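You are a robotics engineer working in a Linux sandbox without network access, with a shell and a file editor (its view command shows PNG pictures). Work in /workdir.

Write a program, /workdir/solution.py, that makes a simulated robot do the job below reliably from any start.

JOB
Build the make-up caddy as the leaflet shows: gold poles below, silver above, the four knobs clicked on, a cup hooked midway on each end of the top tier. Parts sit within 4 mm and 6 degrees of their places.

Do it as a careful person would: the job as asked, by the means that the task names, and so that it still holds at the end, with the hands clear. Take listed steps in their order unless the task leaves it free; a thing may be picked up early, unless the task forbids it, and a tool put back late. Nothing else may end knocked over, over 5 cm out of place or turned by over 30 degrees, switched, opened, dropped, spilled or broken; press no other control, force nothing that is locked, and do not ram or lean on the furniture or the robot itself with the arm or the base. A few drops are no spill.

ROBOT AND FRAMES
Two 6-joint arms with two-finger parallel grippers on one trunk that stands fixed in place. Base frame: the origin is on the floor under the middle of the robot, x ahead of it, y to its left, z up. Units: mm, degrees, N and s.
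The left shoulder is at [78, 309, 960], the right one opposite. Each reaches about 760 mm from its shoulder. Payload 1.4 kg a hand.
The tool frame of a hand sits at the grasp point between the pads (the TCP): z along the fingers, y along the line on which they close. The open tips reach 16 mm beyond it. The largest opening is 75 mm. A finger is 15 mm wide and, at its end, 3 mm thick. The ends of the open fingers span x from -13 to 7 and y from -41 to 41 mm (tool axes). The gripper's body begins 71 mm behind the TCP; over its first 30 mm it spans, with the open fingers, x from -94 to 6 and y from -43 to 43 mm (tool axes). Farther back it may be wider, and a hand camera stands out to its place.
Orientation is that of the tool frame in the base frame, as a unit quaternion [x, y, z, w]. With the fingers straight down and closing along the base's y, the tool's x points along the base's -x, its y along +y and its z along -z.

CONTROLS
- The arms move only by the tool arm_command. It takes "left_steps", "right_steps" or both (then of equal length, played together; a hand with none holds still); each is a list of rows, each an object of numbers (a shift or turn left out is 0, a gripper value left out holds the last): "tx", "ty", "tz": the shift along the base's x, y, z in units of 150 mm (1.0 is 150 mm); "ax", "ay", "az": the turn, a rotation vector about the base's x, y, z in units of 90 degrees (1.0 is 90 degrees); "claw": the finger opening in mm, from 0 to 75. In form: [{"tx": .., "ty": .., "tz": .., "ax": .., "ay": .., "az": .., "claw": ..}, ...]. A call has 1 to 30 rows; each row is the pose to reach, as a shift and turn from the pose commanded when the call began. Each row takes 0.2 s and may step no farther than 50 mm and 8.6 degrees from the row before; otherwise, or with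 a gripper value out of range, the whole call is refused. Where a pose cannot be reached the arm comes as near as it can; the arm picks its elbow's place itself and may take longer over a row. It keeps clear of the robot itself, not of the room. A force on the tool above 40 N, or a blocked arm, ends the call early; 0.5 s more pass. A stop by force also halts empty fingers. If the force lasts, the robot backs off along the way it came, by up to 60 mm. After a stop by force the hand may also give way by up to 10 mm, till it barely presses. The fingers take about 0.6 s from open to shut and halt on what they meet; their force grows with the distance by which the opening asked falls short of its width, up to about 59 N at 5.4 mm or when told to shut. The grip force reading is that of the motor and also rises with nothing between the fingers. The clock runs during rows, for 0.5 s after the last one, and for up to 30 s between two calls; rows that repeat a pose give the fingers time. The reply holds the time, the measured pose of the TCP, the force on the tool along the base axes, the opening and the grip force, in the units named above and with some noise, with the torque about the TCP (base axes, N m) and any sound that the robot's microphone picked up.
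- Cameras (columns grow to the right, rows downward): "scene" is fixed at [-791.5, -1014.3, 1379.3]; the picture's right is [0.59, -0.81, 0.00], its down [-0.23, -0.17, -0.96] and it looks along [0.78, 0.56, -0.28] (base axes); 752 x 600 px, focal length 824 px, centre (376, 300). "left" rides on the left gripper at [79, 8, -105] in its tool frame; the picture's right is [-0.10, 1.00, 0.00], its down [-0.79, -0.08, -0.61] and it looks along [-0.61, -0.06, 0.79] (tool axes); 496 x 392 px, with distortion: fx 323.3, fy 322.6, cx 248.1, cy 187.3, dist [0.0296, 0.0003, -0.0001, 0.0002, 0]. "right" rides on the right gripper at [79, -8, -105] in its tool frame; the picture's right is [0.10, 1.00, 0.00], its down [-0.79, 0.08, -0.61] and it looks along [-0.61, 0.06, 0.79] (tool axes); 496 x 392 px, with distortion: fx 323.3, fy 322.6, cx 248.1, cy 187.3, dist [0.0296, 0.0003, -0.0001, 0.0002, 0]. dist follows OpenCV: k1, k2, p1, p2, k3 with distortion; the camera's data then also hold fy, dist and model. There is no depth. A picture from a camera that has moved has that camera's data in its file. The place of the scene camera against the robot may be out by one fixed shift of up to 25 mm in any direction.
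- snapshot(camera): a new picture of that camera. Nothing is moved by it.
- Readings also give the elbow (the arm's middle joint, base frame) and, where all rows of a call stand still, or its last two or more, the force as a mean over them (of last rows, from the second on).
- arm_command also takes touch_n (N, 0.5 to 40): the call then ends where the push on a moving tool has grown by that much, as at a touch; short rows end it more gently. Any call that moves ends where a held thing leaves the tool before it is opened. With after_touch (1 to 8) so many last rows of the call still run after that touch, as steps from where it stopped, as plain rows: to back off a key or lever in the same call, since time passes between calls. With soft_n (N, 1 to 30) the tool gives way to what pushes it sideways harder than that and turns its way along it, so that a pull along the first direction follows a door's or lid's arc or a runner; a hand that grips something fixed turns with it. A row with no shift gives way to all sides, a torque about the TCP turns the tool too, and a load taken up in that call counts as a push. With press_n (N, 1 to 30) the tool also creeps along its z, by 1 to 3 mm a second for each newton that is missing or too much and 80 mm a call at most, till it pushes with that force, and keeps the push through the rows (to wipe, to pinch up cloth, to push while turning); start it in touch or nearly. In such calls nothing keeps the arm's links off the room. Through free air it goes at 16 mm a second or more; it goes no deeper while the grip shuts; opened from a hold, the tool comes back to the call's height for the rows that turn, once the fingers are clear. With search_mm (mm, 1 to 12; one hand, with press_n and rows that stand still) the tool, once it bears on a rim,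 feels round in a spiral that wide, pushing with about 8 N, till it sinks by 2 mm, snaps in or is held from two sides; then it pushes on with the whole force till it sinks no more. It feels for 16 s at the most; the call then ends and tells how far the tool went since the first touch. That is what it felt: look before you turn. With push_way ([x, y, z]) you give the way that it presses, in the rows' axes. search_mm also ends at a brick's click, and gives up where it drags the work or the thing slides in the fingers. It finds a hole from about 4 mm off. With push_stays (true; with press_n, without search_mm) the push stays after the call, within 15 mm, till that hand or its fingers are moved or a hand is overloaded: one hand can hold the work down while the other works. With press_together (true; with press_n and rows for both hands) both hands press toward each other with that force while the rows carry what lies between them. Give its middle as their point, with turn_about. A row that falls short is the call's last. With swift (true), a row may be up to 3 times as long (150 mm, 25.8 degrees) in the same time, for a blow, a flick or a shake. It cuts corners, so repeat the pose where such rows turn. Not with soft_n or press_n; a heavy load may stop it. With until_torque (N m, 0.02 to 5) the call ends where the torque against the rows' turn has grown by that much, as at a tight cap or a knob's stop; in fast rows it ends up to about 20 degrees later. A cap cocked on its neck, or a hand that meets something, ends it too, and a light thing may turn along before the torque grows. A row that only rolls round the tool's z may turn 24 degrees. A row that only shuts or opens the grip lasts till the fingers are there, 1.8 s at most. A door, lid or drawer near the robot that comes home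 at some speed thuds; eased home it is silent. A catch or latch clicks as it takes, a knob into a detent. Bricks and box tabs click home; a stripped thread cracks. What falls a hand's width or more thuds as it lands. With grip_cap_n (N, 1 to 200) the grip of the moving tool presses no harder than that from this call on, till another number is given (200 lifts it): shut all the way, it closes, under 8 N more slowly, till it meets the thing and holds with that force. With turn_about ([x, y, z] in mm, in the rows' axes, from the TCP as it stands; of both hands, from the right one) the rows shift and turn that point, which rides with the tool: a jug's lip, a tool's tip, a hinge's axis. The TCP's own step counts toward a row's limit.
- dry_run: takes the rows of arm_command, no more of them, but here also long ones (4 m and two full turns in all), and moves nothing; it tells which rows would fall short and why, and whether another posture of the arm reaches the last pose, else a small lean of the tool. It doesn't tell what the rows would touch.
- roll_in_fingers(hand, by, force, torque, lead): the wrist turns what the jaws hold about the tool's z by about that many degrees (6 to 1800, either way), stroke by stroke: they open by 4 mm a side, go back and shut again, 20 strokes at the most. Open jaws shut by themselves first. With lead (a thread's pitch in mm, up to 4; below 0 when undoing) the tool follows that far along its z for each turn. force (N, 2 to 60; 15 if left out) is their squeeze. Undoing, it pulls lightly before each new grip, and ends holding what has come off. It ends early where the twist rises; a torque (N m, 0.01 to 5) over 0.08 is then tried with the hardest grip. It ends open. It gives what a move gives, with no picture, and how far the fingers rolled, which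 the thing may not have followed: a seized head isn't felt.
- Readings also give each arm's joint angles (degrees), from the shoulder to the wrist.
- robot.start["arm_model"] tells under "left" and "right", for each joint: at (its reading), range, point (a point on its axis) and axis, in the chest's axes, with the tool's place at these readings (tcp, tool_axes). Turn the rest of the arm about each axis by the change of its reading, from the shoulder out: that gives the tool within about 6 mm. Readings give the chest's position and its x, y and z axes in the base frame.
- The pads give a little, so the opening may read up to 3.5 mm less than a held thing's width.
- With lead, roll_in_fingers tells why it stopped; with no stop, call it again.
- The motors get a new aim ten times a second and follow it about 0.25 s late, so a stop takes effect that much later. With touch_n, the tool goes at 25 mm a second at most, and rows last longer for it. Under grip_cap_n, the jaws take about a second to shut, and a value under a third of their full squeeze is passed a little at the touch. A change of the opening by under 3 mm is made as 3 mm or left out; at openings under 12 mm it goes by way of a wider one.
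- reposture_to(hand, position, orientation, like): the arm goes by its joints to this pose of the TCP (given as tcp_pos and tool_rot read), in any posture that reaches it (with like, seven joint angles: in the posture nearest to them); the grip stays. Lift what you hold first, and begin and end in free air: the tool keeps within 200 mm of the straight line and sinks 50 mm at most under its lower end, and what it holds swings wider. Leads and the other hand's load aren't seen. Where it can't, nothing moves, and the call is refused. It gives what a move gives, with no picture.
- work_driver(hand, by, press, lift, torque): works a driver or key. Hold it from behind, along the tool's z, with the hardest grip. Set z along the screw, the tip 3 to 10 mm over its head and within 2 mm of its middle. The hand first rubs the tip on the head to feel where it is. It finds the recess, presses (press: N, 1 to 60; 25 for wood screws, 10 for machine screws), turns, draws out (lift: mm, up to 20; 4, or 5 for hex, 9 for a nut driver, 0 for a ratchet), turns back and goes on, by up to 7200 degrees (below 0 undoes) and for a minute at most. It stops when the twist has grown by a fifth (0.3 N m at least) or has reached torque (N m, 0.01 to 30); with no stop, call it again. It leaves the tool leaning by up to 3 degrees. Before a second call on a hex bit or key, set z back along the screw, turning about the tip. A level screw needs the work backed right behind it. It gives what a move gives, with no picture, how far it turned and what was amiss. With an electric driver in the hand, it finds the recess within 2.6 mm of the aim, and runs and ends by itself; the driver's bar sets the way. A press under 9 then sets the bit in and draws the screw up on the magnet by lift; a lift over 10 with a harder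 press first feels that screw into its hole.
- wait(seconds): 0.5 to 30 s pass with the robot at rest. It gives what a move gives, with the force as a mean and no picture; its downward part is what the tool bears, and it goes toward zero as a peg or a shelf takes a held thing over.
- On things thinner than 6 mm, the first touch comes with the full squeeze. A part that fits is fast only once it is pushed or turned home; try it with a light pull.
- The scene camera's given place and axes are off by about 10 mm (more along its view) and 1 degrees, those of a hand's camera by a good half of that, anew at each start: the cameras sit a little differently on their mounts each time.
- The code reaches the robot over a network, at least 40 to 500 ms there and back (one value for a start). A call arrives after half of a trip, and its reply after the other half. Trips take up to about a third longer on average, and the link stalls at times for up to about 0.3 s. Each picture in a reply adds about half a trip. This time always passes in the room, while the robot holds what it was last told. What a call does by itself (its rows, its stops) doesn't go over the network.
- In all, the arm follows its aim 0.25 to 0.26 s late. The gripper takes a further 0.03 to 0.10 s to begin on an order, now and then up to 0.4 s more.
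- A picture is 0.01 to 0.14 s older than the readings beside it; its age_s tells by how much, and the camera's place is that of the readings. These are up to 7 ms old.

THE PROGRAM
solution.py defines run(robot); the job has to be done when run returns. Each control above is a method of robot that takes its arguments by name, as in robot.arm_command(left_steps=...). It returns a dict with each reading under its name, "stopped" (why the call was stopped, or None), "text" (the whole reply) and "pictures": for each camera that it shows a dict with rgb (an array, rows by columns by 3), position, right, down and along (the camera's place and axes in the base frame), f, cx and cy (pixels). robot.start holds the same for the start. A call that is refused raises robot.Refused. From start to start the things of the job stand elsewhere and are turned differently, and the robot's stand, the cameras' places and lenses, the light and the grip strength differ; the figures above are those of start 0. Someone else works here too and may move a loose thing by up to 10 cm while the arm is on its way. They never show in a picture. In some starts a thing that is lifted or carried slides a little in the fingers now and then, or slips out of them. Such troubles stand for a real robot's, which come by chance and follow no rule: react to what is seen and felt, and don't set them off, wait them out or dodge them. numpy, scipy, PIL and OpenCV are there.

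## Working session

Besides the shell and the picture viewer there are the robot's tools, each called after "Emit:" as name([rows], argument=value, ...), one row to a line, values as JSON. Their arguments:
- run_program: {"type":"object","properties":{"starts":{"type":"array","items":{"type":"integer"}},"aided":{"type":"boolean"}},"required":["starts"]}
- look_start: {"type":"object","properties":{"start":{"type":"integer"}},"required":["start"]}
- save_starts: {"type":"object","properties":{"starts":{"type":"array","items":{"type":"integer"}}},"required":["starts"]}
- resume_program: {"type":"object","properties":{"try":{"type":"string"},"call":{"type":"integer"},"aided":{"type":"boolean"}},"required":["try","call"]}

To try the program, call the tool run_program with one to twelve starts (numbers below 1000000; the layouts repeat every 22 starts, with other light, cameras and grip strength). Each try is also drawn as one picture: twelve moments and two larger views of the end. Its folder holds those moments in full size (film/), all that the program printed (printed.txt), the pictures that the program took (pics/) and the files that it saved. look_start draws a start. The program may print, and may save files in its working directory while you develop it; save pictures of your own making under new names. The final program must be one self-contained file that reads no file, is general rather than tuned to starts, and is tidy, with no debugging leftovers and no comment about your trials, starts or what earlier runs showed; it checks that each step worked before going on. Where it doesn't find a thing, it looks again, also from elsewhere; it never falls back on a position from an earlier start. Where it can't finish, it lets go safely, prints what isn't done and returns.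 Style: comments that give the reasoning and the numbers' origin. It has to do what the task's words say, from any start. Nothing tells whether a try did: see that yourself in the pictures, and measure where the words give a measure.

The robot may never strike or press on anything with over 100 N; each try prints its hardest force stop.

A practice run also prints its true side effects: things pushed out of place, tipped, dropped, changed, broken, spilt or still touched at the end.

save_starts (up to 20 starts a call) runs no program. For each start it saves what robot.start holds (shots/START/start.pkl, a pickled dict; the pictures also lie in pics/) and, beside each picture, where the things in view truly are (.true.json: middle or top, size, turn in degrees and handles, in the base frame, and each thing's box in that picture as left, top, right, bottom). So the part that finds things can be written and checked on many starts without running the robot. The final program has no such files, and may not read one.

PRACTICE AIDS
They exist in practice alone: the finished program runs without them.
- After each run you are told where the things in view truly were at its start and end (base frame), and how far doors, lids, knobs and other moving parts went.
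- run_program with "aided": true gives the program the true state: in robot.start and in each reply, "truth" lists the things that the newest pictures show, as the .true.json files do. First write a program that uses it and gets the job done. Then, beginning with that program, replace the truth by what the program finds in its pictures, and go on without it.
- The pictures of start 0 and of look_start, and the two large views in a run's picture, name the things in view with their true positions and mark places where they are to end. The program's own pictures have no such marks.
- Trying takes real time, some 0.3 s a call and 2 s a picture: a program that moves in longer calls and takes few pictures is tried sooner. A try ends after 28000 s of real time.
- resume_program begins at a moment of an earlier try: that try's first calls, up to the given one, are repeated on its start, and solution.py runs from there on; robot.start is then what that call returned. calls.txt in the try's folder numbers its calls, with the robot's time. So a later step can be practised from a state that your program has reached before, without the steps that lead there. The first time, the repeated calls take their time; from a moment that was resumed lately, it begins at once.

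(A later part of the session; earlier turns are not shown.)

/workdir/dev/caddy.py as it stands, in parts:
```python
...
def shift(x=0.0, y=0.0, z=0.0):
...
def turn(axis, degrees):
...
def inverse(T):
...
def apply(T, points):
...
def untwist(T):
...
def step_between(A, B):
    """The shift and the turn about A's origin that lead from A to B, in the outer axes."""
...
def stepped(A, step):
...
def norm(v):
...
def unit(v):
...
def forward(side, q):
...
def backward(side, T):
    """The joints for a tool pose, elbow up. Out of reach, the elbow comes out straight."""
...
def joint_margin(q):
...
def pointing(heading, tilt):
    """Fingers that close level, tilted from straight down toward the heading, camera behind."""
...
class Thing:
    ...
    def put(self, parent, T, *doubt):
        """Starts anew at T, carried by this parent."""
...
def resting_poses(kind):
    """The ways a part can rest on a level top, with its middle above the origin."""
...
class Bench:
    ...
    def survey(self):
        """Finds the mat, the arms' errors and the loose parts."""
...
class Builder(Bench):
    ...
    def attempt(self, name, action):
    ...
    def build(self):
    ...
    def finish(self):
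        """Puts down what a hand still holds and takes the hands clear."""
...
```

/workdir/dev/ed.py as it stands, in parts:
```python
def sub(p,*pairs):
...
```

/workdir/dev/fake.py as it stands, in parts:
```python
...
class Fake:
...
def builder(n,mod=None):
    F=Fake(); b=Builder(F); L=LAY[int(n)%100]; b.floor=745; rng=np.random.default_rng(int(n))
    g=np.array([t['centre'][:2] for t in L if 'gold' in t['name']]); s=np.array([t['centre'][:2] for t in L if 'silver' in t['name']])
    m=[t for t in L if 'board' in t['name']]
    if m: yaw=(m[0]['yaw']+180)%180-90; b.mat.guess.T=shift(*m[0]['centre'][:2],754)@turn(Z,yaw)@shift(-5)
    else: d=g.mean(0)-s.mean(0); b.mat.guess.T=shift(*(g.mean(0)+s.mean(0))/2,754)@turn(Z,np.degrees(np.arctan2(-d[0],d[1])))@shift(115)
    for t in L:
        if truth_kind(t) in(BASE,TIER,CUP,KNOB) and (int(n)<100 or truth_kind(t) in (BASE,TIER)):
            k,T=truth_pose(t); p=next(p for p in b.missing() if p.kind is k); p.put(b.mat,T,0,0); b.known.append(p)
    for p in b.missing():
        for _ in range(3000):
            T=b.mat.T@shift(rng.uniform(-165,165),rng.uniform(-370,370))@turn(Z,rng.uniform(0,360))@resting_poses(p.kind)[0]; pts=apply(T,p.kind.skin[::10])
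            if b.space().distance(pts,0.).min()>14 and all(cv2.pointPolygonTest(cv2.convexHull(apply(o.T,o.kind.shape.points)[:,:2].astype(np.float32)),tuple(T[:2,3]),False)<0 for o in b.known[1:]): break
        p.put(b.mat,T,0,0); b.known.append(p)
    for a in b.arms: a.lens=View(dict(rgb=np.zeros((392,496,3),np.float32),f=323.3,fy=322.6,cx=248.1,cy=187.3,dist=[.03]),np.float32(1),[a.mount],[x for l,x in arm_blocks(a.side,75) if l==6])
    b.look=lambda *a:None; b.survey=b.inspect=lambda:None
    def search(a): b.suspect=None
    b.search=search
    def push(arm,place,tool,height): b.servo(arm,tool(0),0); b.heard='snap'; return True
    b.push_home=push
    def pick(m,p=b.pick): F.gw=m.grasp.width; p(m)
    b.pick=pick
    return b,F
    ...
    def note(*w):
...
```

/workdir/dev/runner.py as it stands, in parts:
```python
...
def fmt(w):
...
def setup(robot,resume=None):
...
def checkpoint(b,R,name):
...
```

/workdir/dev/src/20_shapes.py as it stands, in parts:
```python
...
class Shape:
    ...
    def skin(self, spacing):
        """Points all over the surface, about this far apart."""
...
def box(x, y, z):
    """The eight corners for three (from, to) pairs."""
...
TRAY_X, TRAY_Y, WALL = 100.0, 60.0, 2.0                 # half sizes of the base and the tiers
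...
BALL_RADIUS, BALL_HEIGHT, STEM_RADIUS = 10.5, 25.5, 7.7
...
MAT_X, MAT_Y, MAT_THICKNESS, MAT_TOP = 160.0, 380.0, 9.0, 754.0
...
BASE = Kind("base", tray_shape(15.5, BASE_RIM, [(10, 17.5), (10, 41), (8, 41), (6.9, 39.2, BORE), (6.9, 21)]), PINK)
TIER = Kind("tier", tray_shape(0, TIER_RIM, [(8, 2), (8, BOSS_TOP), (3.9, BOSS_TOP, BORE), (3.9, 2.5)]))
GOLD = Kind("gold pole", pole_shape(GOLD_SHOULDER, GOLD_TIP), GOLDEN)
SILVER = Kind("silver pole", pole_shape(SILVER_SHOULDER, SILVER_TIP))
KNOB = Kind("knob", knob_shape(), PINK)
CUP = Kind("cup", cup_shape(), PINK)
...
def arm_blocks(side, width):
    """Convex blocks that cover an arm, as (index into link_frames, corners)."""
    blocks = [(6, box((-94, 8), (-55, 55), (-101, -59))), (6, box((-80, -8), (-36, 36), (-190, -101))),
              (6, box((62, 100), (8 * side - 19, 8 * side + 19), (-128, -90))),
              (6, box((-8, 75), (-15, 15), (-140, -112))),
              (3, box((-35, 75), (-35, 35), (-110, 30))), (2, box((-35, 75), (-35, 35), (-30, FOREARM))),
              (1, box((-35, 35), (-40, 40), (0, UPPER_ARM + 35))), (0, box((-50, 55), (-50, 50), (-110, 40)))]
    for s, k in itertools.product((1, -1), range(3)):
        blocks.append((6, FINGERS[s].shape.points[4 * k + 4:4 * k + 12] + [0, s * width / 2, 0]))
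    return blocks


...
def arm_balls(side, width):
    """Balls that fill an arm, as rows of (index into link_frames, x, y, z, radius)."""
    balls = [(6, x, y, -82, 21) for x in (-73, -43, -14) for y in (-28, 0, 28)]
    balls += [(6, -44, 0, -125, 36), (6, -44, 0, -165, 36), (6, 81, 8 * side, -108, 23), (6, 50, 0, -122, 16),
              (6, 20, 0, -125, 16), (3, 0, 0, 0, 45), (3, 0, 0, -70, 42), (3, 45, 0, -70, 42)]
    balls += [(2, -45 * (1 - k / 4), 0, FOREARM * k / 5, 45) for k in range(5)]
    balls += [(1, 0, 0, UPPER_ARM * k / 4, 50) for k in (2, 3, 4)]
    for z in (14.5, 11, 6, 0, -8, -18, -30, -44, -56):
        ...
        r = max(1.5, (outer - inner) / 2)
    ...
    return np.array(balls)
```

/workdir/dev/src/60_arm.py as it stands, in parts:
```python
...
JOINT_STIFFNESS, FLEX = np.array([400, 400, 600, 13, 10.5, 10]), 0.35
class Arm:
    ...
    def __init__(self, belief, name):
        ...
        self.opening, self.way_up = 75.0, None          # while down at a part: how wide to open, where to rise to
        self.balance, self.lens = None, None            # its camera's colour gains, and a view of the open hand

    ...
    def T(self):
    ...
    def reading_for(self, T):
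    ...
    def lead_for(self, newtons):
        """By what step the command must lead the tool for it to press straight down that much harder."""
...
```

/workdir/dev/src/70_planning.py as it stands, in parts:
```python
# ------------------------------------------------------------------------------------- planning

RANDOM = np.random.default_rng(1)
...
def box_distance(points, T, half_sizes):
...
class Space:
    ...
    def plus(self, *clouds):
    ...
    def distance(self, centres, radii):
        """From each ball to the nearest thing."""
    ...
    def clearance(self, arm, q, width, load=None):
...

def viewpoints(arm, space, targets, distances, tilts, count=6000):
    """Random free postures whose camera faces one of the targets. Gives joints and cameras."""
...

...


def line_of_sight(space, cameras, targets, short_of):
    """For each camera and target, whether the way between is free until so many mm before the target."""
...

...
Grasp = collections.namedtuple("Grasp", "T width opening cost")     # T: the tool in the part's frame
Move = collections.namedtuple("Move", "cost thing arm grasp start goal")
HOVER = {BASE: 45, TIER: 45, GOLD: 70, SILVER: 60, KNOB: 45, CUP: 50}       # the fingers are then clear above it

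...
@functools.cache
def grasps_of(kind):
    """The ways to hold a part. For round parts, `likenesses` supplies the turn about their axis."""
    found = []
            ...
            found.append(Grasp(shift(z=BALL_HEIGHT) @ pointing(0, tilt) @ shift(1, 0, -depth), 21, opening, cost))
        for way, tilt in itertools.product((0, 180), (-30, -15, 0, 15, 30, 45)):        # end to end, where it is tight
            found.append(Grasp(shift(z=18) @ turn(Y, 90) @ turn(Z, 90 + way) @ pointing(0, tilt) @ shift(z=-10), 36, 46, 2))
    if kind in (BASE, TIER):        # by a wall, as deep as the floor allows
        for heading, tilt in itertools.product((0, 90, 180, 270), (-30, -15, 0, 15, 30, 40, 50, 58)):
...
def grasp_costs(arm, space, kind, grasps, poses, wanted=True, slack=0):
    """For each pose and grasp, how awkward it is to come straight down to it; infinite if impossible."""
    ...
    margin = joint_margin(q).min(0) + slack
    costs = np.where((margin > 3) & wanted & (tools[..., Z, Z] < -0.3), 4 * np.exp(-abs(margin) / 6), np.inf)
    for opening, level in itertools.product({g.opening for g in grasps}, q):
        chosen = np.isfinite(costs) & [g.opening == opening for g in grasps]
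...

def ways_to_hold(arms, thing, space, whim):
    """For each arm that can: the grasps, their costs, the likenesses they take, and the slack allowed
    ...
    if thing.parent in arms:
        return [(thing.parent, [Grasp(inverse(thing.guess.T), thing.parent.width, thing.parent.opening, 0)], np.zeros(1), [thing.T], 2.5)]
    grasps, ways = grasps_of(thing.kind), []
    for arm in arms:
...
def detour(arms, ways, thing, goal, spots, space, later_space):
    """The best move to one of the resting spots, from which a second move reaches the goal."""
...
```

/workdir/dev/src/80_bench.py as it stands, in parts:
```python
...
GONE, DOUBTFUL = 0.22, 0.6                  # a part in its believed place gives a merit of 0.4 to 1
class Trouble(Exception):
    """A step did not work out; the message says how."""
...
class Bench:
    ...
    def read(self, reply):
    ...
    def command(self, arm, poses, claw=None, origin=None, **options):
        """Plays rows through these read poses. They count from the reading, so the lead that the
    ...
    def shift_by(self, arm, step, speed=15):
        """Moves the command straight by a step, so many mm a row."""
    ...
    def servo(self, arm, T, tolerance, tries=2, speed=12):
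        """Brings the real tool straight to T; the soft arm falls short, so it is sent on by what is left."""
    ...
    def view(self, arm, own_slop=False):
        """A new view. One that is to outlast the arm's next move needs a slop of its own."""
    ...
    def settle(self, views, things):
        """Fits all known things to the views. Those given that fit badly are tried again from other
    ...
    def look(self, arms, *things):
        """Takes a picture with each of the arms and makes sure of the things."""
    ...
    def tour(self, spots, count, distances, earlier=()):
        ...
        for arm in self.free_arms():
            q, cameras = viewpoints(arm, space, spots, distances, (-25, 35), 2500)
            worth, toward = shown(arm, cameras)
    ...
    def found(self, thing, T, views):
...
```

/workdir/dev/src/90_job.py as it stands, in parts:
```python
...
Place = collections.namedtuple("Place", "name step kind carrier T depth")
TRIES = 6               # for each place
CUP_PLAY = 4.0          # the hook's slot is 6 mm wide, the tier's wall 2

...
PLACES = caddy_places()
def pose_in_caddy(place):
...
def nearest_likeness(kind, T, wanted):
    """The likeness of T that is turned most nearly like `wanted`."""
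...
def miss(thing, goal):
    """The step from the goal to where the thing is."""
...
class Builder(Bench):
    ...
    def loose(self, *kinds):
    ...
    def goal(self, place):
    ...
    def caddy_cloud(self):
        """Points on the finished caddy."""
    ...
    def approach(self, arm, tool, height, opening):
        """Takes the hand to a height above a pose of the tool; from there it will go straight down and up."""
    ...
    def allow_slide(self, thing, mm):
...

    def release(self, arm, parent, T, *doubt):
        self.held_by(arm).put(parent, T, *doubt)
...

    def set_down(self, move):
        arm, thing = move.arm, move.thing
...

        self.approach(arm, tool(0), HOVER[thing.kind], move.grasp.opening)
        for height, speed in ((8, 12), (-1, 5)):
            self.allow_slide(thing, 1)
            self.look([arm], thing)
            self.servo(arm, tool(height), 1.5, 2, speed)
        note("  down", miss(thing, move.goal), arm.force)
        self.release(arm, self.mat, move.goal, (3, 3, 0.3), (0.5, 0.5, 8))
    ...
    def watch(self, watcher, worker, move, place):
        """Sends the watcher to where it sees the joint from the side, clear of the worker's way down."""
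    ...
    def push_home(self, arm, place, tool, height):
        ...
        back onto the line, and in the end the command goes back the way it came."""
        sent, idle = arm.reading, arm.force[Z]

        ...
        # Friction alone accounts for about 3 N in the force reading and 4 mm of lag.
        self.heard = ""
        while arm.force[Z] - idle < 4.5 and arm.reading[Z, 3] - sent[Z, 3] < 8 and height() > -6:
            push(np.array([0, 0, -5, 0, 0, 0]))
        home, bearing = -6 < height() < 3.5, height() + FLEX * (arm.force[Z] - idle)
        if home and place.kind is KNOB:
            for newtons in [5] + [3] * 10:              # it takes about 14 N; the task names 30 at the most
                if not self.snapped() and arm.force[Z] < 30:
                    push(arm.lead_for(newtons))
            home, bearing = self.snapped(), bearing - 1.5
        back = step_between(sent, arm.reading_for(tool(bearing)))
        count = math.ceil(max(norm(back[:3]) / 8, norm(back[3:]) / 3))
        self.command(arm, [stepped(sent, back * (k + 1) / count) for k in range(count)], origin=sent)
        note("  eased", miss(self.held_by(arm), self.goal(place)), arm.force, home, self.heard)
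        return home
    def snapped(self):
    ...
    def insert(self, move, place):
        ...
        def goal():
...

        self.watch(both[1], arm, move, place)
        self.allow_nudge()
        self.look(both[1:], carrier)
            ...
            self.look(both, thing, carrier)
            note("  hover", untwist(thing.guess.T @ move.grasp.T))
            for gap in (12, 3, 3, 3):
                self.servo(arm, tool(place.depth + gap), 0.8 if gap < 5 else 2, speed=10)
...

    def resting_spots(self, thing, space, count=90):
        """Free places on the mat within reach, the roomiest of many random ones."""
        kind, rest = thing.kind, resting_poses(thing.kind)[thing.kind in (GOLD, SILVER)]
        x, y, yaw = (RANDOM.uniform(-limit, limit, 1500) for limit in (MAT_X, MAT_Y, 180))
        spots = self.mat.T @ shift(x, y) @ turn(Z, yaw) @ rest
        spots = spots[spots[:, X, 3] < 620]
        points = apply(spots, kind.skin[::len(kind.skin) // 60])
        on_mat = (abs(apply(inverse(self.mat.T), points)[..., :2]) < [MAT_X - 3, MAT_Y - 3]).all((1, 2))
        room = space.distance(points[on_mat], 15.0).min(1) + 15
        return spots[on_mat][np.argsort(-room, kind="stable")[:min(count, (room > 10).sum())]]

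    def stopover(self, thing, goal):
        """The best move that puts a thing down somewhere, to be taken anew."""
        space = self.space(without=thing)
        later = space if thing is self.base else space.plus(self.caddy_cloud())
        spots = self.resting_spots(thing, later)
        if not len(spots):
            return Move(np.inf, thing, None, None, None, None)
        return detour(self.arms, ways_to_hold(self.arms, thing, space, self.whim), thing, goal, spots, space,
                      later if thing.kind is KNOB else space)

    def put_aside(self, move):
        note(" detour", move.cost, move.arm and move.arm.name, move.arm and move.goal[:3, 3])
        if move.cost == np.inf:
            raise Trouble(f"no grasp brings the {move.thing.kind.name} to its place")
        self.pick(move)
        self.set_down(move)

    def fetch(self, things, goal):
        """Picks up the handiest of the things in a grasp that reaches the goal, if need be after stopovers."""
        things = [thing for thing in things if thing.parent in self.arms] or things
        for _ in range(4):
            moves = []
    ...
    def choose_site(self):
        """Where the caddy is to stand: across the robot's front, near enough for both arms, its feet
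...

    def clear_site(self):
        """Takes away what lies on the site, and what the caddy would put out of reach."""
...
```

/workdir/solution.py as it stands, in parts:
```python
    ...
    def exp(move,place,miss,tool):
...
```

View /workdir/tmp/m.png

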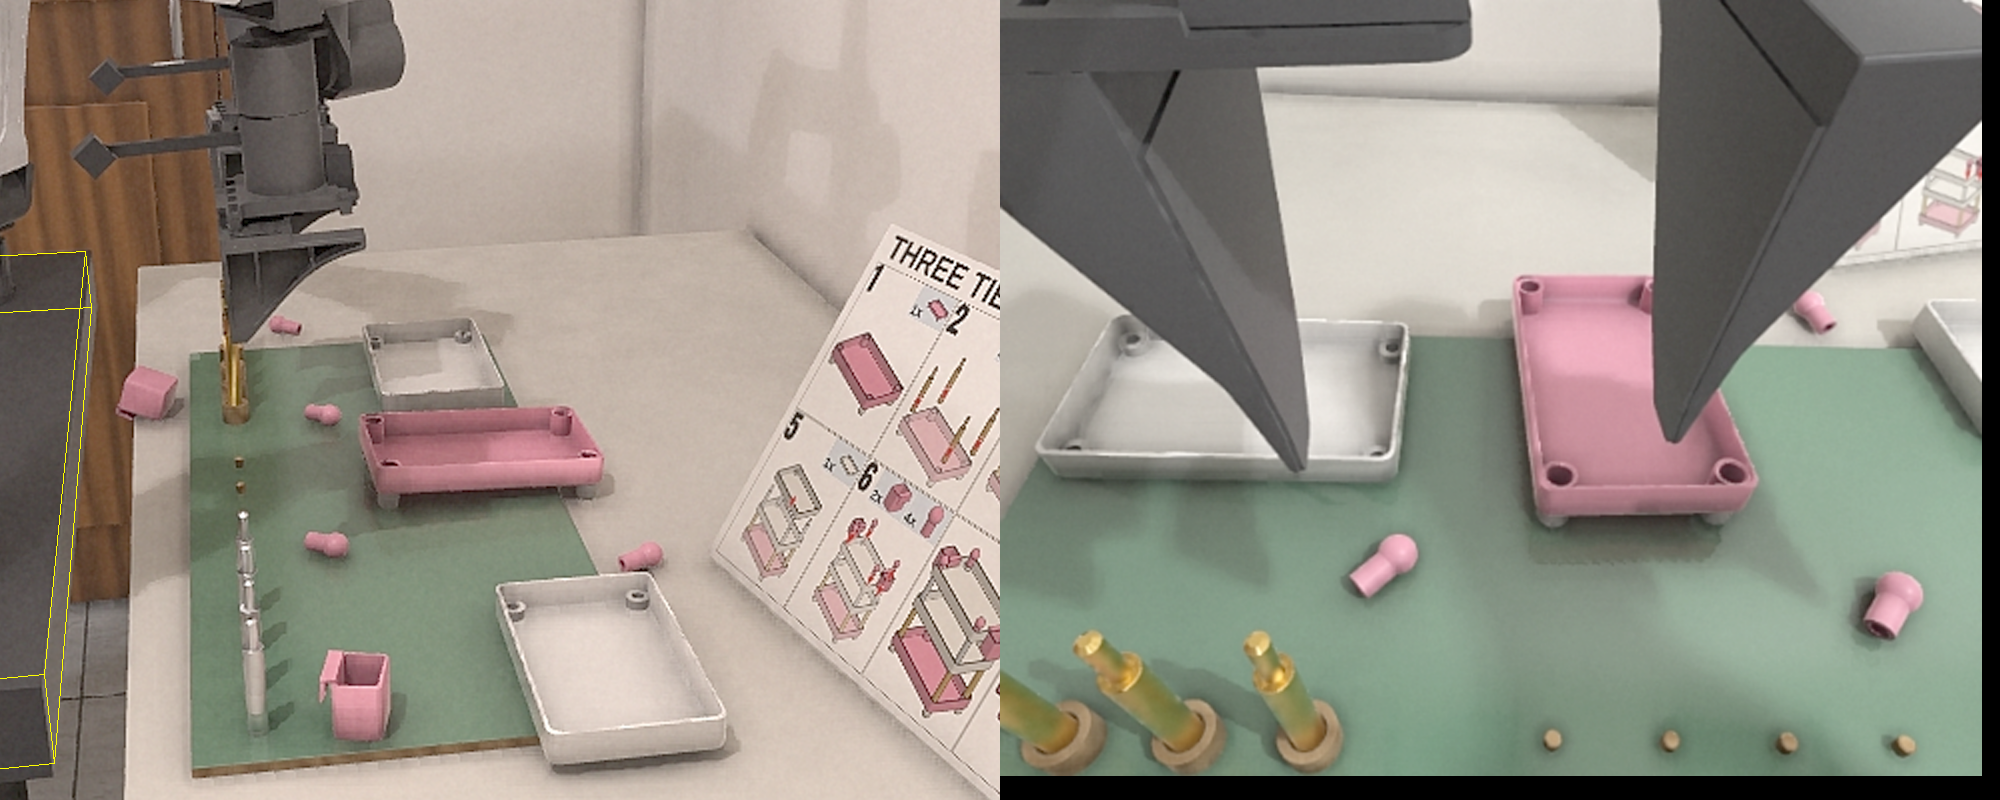

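```bash
cd /workdir/dev; cp -r src /workdir/tmp/src_v1; python3 - <<'EOF'
from ed import *
sub('20_shapes.py',
"(6, box((62, 100), (8 * side - 19, 8 * side + 19), (-128, -90))),\n              (6, box((-8, 75), (-15, 15), (-140, -112))),",
"(6, box((70, 100), (9 * side - 16, 9 * side + 16), (-134, -103))),\n              (6, box((-8, 75), (-15, 15), (-130, -108))),",
"""    balls += [(6, -44, 0, -125, 36), (6, -44, 0, -165, 36), (6, 81, 8 * side, -108, 23), (6, 50, 0, -122, 16),
              (6, 20, 0, -125, 16), (3, 0, 0, 0, 45), (3, 0, 0, -70, 42), (3, 45, 0, -70, 42)]
""","""    balls += [(6, 85, 9 * side + y, -119, 12) for y in (-7, 7)] + [(6, x, 6 * side, -119, 11) for x in (10, 28, 46, 64)]
    balls += [(6, -44, 0, -125, 36), (6, -44, 0, -165, 36), (3, 0, 0, 0, 45), (3, 0, 0, -70, 42), (3, 45, 0, -70, 42)]
""")
between('70_planning.py','def viewpoints(','def line_of_sight','''def viewpoints(arm, space, targets, distances, tilts, wanted=150, count=3000):
    """Random free postures whose camera faces one of the targets. Gives joints and cameras."""
    def between(limits):
        return RANDOM.uniform(*limits, count)

    mount, joints = arm.mount.T, np.zeros((0, 6))
    for _ in range(8):
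        cameras = pointing(between((-150, 150)), between(tilts)) @ mount @ turn(Z, between((-20, 20)))
        # The target shows just beyond the fingertips, where the picture is free all across.
        ray = unit(np.c_[between((-0.1, 0.1)), between((-0.25, -0.1)), np.ones(count)]) * between(distances)[:, None]
        cameras[:, :3, 3] = targets[RANDOM.integers(len(targets), size=count)]
        q = backward(arm.side, cameras @ shift(*-ray.T) @ inverse(mount)) - arm.offsets
        q = q[joint_margin(q) > 6][:600]
        joints = np.r_[joints, q[space.clearance(arm, q, 75) > 20]]
        if len(joints) >= wanted:
            break
    return joints, forward(arm.side, joints + arm.offsets) @ mount


''')
sub('70_planning.py',
'''def grasps_of(kind):
    """The ways to hold a part. For round parts, `likenesses` supplies the turn about their axis."""''',
'''def grasps_of(kind, makeshift=False):
    """The ways to hold a part. For round parts, `likenesses` supplies the turn about their axis.
    Makeshift grasps only serve to get a knob out of a tight or far place."""''',
'''        for way, tilt in itertools.product((0, 180), (-30, -15, 0, 15, 30, 45)):        # end to end, where it is tight
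            found.append(Grasp(shift(z=18) @ turn(Y, 90) @ turn(Z, 90 + way) @ pointing(0, tilt) @ shift(z=-10), 36, 46, 2))
''','''    if kind is KNOB and makeshift:      # askew by the ball, or from the ball to the stem's end
        lying = resting_poses(KNOB)[0]
        ball, end = apply(lying, [[0, 0, BALL_HEIGHT], [0, 0, 0]])
        for heading, tilt, roll in itertools.product(range(0, 360, 15), (-30, 0, 20, 35, 44, 50, 53, 56), (0, -18, 18)):
            tool = pointing(heading, tilt) @ turn(Z, roll) @ shift(1, 0, -12.5)
            reach = abs((end - ball) @ tool[:3, Y])
            middle, width = (ball, 21) if reach < 19 else (ball + 0.35 * (end - ball), 12 + reach)
            if roll == 0 or tilt > 45:
                found.append(Grasp(inverse(lying) @ shift(*middle) @ tool, round(width), 33 if reach < 19 else 48, 2 + abs(roll) / 18))
''',
'''    costs = np.where((margin > 3) & wanted & (tools[..., Z, Z] < -0.3), 4 * np.exp(-abs(margin) / 6), np.inf)
''','''    # Fingers that point back to their own side put the wrist where the other hand has to watch from.
    costs = 4 * np.exp(-abs(margin) / 6) + 2.5 * np.maximum(arm.side * tools[..., Y, Z], 0)
    costs[(margin < 3) | (tools[..., Z, Z] > -0.3) | ~np.array(wanted)] = np.inf
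''',
'''def ways_to_hold(arms, thing, space, whim):''','''def present_grasp(thing):
    return Grasp(inverse(thing.guess.T), thing.parent.width, thing.parent.opening, 0)


def ways_to_hold(arms, thing, space, whim=0, makeshift=False):''',
'''        return [(thing.parent, [Grasp(inverse(thing.guess.T), thing.parent.width, thing.parent.opening, 0)], np.zeros(1), [thing.T], 2.5)]
    grasps, ways = grasps_of(thing.kind), []''','''        return [(thing.parent, [present_grasp(thing)], np.zeros(1), [thing.T], SLACK)]
    grasps, ways = grasps_of(thing.kind, makeshift), []''',
'''HOVER = {''','''SLACK = 2.5         # mm or degrees of the planned margins that may be used up once a part is in the hand
HOVER = {''')
sub('80_bench.py','distances, (-25, 35), 2500)','distances, (-25, 35), 300)')
between('90_job.py','    def resting_spots','    def put_aside','''    def resting_spots(self, thing, space, count=90):
        """Free places on the mat, the roomiest of many random ones. A tier may hang over the edge."""
        kind, rest = thing.kind, resting_poses(thing.kind)[thing.kind in (GOLD, SILVER)]
        x, y, yaw = (RANDOM.uniform(-limit, limit, 2000) for limit in (MAT_X, MAT_Y, 180))
        spots = self.mat.T @ shift(x, y) @ turn(Z, yaw) @ rest
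        spots = spots[spots[:, X, 3] < 580 + kind.shape.radius]
        points = apply(spots, kind.skin[::len(kind.skin) // 100])
        spare = 35 if kind is TIER else -3
        on_mat = (abs(apply(inverse(self.mat.T), points)[..., :2]) < [MAT_X + spare, MAT_Y + spare]).all((1, 2))
        room = space.distance(points[on_mat], 15.0).min(1) + 15
        for tray in self.known:         # a flat part could lie inside a tray without being near its skin
            if tray.kind in (BASE, TIER) and tray is not thing:
                room[box_distance(spots[on_mat, :3, 3], tray.T, (TRAY_X, TRAY_Y, 50)) < 0] = 0
        return spots[on_mat][np.argsort(-np.minimum(room, 25 if kind is TIER else 40), kind="stable")[:min(count, (room > 12).sum())]]

    def stopover(self, thing, goal):
        """The best move that puts a thing down somewhere, to be taken anew."""
        space = self.space(without=thing)
        later = space if thing is self.base else space.plus(self.caddy_cloud())
        spots = self.resting_spots(thing, later)
        if not len(spots):
            return Move(np.inf, thing, None, None, None, None)
        return detour(self.arms, ways_to_hold(self.arms, thing, space, self.whim, True), thing, goal, spots, space,
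                      later if thing.kind in (KNOB, CUP) else space)

''')
between('90_job.py','    def clear_site','    # ------------------------------------------------------','''    def tidy(self):
        """Takes away the small parts that lie on the site, and those that the caddy would put out of reach."""
        caddy = self.caddy_cloud()
        for thing in sorted(self.loose(CUP, KNOB), key=lambda thing: thing.parent not in self.arms):
            ways = ways_to_hold(self.arms, thing, self.space(without=thing).plus(caddy))
            cost = min(costs.min() for _, _, costs, _, _ in ways)
            under = not self.filled and box_distance(thing.middle, self.site, (TRAY_X, TRAY_Y, 50)) < 15 + thing.kind.shape.radius
            note("prepare", thing.kind.name, thing.middle, under, cost)
            if under or cost > 4 or thing.parent in self.arms:
                goals = [self.site @ pose_in_caddy(place) for place in PLACES.values() if place.kind is thing.kind]
                move = self.stopover(thing, min(goals, key=lambda T: norm(T[:3, 3] - thing.middle)))
                if under or move.cost < np.inf:
                    self.put_aside(move)

    def fill(self, place):
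        note("==", place.name)
        if not self.loose(place.kind):
            self.search(None)
        if not self.loose(place.kind):
            raise Trouble(f"no {place.kind.name} is to be found")
        if not any(thing.parent in self.arms for thing in self.loose(place.kind)):
            if place.kind is BASE:
                self.choose_site()
            if place.name in TIDY_BEFORE and self.failures[place.name] < TRIES / 2:
                self.tidy()
        move = self.fetch(self.loose(place.kind), self.goal(place), self.failures[place.name] % 3 == 2)
        if place.kind is not BASE:
            return self.insert(move, place)
        self.set_down(move)
        off = miss(self.base, self.site)
        if norm(off[:3]) > 12 or norm(off[3:5]) > 2:
            raise Trouble("the base does not stand right")
        self.base.put(self.mat, nearest_likeness(BASE, self.base.T, self.site), (1, 1, 0.3), (0.2, 0.2, 0.5))
        self.filled[place.name] = self.base

''')
sub('90_job.py',
'TRIES = 6               # for each place\n','''TRIES = 8               # for each place
TIDY_BEFORE = "base", "gold pole 1", "silver pole 1", "upper tier"      # each time, some part has made way
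''',
'''    def fetch(self, things, goal):
        """Picks up the handiest of the things in a grasp that reaches the goal, if need be after stopovers."""
        things = [thing for thing in things if thing.parent in self.arms] or things
        for _ in range(4):''','''    def fetch(self, things, goal, afresh):
        """Picks up the handiest of the things in a grasp that reaches the goal, if need be after stopovers.
        One that is in a hand already goes first; `afresh` has it put down and taken anew."""
        for thing in things:
            if thing.parent in self.arms:
                things = [thing]
                if afresh:
                    self.put_aside(self.stopover(thing, goal))
        for _ in range(4):''',
'''    def release(self, arm''','''    def check_hold(self, move):
        """A part that has slid or swivelled in the fingers may need another plan."""
        thing = move.thing
        if grasp_costs(move.arm, self.space(without=thing), thing.kind, [present_grasp(thing)], move.goal[None], slack=SLACK) == np.inf:
            raise Trouble(f"the {thing.kind.name} has shifted in the fingers")

    def release(self, arm''',
'''        self.approach(arm, tool(0), HOVER[thing.kind], move.grasp.opening)
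        for height, speed in ((8, 12), (-1, 5)):
            self.allow_slide(thing, 1)
            self.look([arm], thing)
            self.servo(arm, tool(height), 1.5, 2, speed)
''','''        self.check_hold(move)
        self.approach(arm, tool(0), HOVER[thing.kind], move.grasp.opening)
        self.allow_slide(thing, 1.5)
        seen = self.settle([self.view(arm)], [thing])[thing] > GONE
        self.check_hold(move)
        if seen:
            self.servo(arm, tool(8), 1.5)
            self.allow_slide(thing, 0.5)
            self.settle([self.view(arm)], [thing])
        self.lower(arm, tool, lambda: miss(thing, move.goal)[Z], -1)
''',
'''    def set_down(self, move):''','''    def steer(self, arm, T, ahead):
        """Moves the command by the step from the real tool to T, and on by another step."""
        step = ahead + step_between(arm.reading, arm.reading_for(T))
        arm.sent = stepped(arm.sent, step)
        self.shift_by(arm, step, 3)
        note("  push", step_between(T, arm.T), arm.T[Z, 3], arm.force, arm.reading[Z, 3] - arm.sent[Z, 3], self.heard)

    def lower(self, arm, tool, height, lowest):
        """Goes down a line in steps till the held part bears. Gives the force that it then bears with.
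        Friction alone accounts for about 3 N in the force reading and 4 mm of lag."""
        arm.sent, idle = arm.reading, arm.force[Z]
        while arm.force[Z] - idle < 4.5 and arm.reading[Z, 3] - arm.sent[Z, 3] < 8 and height() > lowest:
            self.steer(arm, tool(height()), np.array([0, 0, -5, 0, 0, 0]))
        return arm.force[Z] - idle

    def ease(self, arm, T):
        """Takes the load off by sending the command back the way it came, to where the tool is at T."""
        back = step_between(arm.sent, arm.reading_for(T))
        count = math.ceil(max(norm(back[:3]) / 8, norm(back[3:]) / 3))
        self.command(arm, [stepped(arm.sent, back * (k + 1) / count) for k in range(count)], origin=arm.sent)

    def set_down(self, move):''',
'''        self.lower(arm, tool, lambda: miss(thing, move.goal)[Z], -1)
''','''        self.lower(arm, tool, lambda: miss(thing, move.goal)[Z], 0.5)
''',
'''        self.watch(both[1], arm, move, place)
''','''        self.check_hold(move)
        self.watch(both[1], arm, move, place)
''',
'''            note("  hover", untwist(thing.guess.T @ move.grasp.T))
''','''            self.check_hold(move)
            note("  hover", untwist(thing.guess.T @ move.grasp.T))
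''')
between('90_job.py','        sent, idle = arm.reading, arm.force[Z]','        note("  eased"','''        self.heard = ""
        newtons = self.lower(arm, tool, height, -6)
        home, bearing = -6 < height() < 3.5, height() + FLEX * newtons
        if home and place.kind is KNOB:
            for newtons in [5] + [3] * 10:              # it takes about 14 N; the task names 30 at the most
                if not self.snapped() and arm.force[Z] < 30:
                    self.steer(arm, tool(height()), arm.lead_for(newtons))
            home, bearing = self.snapped(), bearing - 1.5
        self.ease(arm, tool(bearing))
''')
sub('60_arm.py',"        self.balance, self.lens","        self.sent = None                                # while it presses: where the command has got to\n        self.balance, self.lens")
EOF
python3 build.py
python3 - <<'EOF'
s=open('/workdir/dev/fake.py').read()
s=s.replace("b.look=lambda *a:None;","b.look=b.view=lambda *a:None; b.settle=lambda v,t:{x:1 for x in t};")
open('/workdir/dev/fake.py','w').write(s)
EOF
(python3 fake.py $(seq 0 9) > /tmp/f1.log 2>&1 &); python3 fake.py $(seq 10 19) > /tmp/f2.log 2>&1; sleep 20; cat /tmp/f1.log /tmp/f2.log | uniq
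```

```text
# 0 [536. -38.] site [436. -25.] filled 17 fail {} detours 2 worst direct (1.67 2.57 4.07) watch (-2.27 -0.54 -0.21) time 548 cpu 31
# 1 [453. -80.] site [430. -19.] filled 17 fail {} detours 3 worst direct (0.44 0.64 1.96) watch (-0.55 -0.48 -0.20) time 551 cpu 29
# 2 [405.  -4.] knob 4: no free way for the right arm
site [430.   1.] filled 17 fail {'knob 4': 1} detours 2 worst direct (0.71 1.26 1.40) watch (-0.45 -0.31 -0.19) time 569 cpu 67
# 3 [505.  57.] site [427.   3.] filled 17 fail {} detours 2 worst direct (1.08 1.98 2.05) watch (-14.84 -0.21 -0.18) time 514 cpu 23
# 4 [545. -59.] cup 1: no grasp brings the cup to its place
cup 1: no grasp brings the cup to its place
site [443.  -8.] filled 16 fail {'cup 1': 8} detours 10 worst direct (1.24 2.38 2.45) watch (-0.60 -0.32 -0.20) time 476 cpu 24
# 5 [534.  18.] site [433. -15.] filled 17 fail {} detours 3 worst direct (1.04 1.88 2.51) watch (-1.92 -0.19 -0.19) time 532 cpu 22
# 6 [451. -36.] site [432.   4.] filled 17 fail {} detours 2 worst direct (1.26 2.25 4.77) watch (-0.63 -0.62 -0.52) time 568 cpu 37
# 7 [ 403. -140.] site [432. -79.] filled 17 fail {} detours 1 worst direct (0.97 1.12 1.28) watch (-6.32 -0.45 -0.26) time 503 cpu 64
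# 10 [ 476. -111.] site [453. -55.] filled 17 fail {} detours 1 worst direct (1.39 1.73 2.83) watch (-0.52 -0.51 -0.29) time 510 cpu 37
# 11 [ 579. -120.] site [480. -57.] filled 17 fail {} detours 4 worst direct (1.52 2.77 3.61) watch (-3.32 -0.59 -0.20) time 563 cpu 21
# 12 [501.  10.] site [426. -21.] filled 17 fail {} detours 4 worst direct (0.93 1.21 1.31) watch (-4.25 -0.22 -0.13) time 559 cpu 23
# 13 [ 560. -101.] site [462. -44.] filled 17 fail {} detours 2 worst direct (2.39 2.59 3.65) watch (-0.84 -0.32 -0.18) time 538 cpu 22
# 14 [ 450. -103.] site [432. -44.] filled 17 fail {} detours 5 worst direct (0.97 1.06 1.67) watch (-0.49 -0.34 -0.24) time 595 cpu 27
# 15 [516. -95.] site [431. -40.] filled 17 fail {} detours 4 worst direct (0.53 0.72 2.63) watch (-1.90 -0.62 -0.50) time 583 cpu 27
# 16 [ 454. -106.] site [431. -45.] filled 17 fail {} detours 2 worst direct (1.09 1.79 2.10) watch (-0.61 -0.47 -0.43) time 552 cpu 30
# 17 [593. -49.] site [494. -21.] filled 17 fail {} detours 2 worst direct (2.69 3.12 3.24) watch (-4.28 -2.61 -0.30) time 538 cpu 31
# 18 [396.  60.] site [430.  -1.] filled 17 fail {} detours 0 worst direct (1.70 2.32 3.61) watch (-4.28 -2.15 -0.33) time 486 cpu 50
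# 19 [498. -79.] site [429. -34.] filled 17 fail {} detours 2 worst direct (0.76 1.09 2.12) watch (-0.57 -0.21 -0.18) time 515 cpu 22
```

```bash
cd /workdir/dev; cat >> runner.py <<'EOF'
def tshort(t): return '%s %s y%d t%d'%(t['name'].split()[-1] if 'pole' not in t['name'] else t['name'].split()[1],fmt(np.array(t['centre'])).replace('.0',''),t.get('yaw',0),t.get('tilt',0))
def whole(robot,resume=None,until=None):
    """the whole job with logs and checkpoints"""
    b,R=setup(robot,resume); rec=open('rec.pkl','wb'); B=c.Builder; attempt,settle,survey=B.attempt,B.settle,B.survey
    def settle2(s,views,things):
        m=settle(s,views,things)
        pickle.dump(dict(call=R.calls,t=R.t,truth=R.truth,known=[(x.kind.name,x.T,x.parent in s.arms) for x in s.known],merits=[(x.kind.name,v) for x,v in m.items()],arms=[(a.T,a.reading,a.offsets) for a in s.arms]),rec); rec.flush()
        return m
    def attempt2(s,name,action):
        n=sum(s.failures.values()); attempt(s,name,action)
        R.snapshot(camera='scene')
        if R.truth: print(R.calls,name,'|',' | '.join(tshort(t) for t in R.truth),file=open('truth.log','a'))
        c.note('done',name,'cpu',time.process_time()); checkpoint(s,R,name)
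        if until==name and n==sum(s.failures.values()): raise KeyboardInterrupt
    def survey2(s):
        if not resume: survey(s); checkpoint(s,R,'survey')
    B.attempt,B.settle,B.survey=attempt2,settle2,survey2
    c.print=lambda *w:None
    try:
        b.build(); b.finish()
    except KeyboardInterrupt: pass
    except Exception: c.note(traceback.format_exc()); print(traceback.format_exc()[-300:])
    print('filled',len(b.filled),dict(b.failures),'t %.0f'%R.t)
EOF
cat > /workdir/solution.py <<'EOF'
import sys; sys.path.insert(0,'/workdir/dev')
from runner import *
def run(robot): whole(robot)
EOF
cat /tmp/f1.log | tail -2
```

```text
# 7 [ 403. -140.] site [432. -79.] filled 17 fail {} detours 1 worst direct (0.97 1.12 1.28) watch (-6.32 -0.45 -0.26) time 503 cpu 64
# 8 [594. -28.] site [494.   1.] filled 17 fail {} detours 3 worst direct (1.10 1.34 1.90) watch (-4.26 -0.21 -0.18) time 552 cpu 33
```

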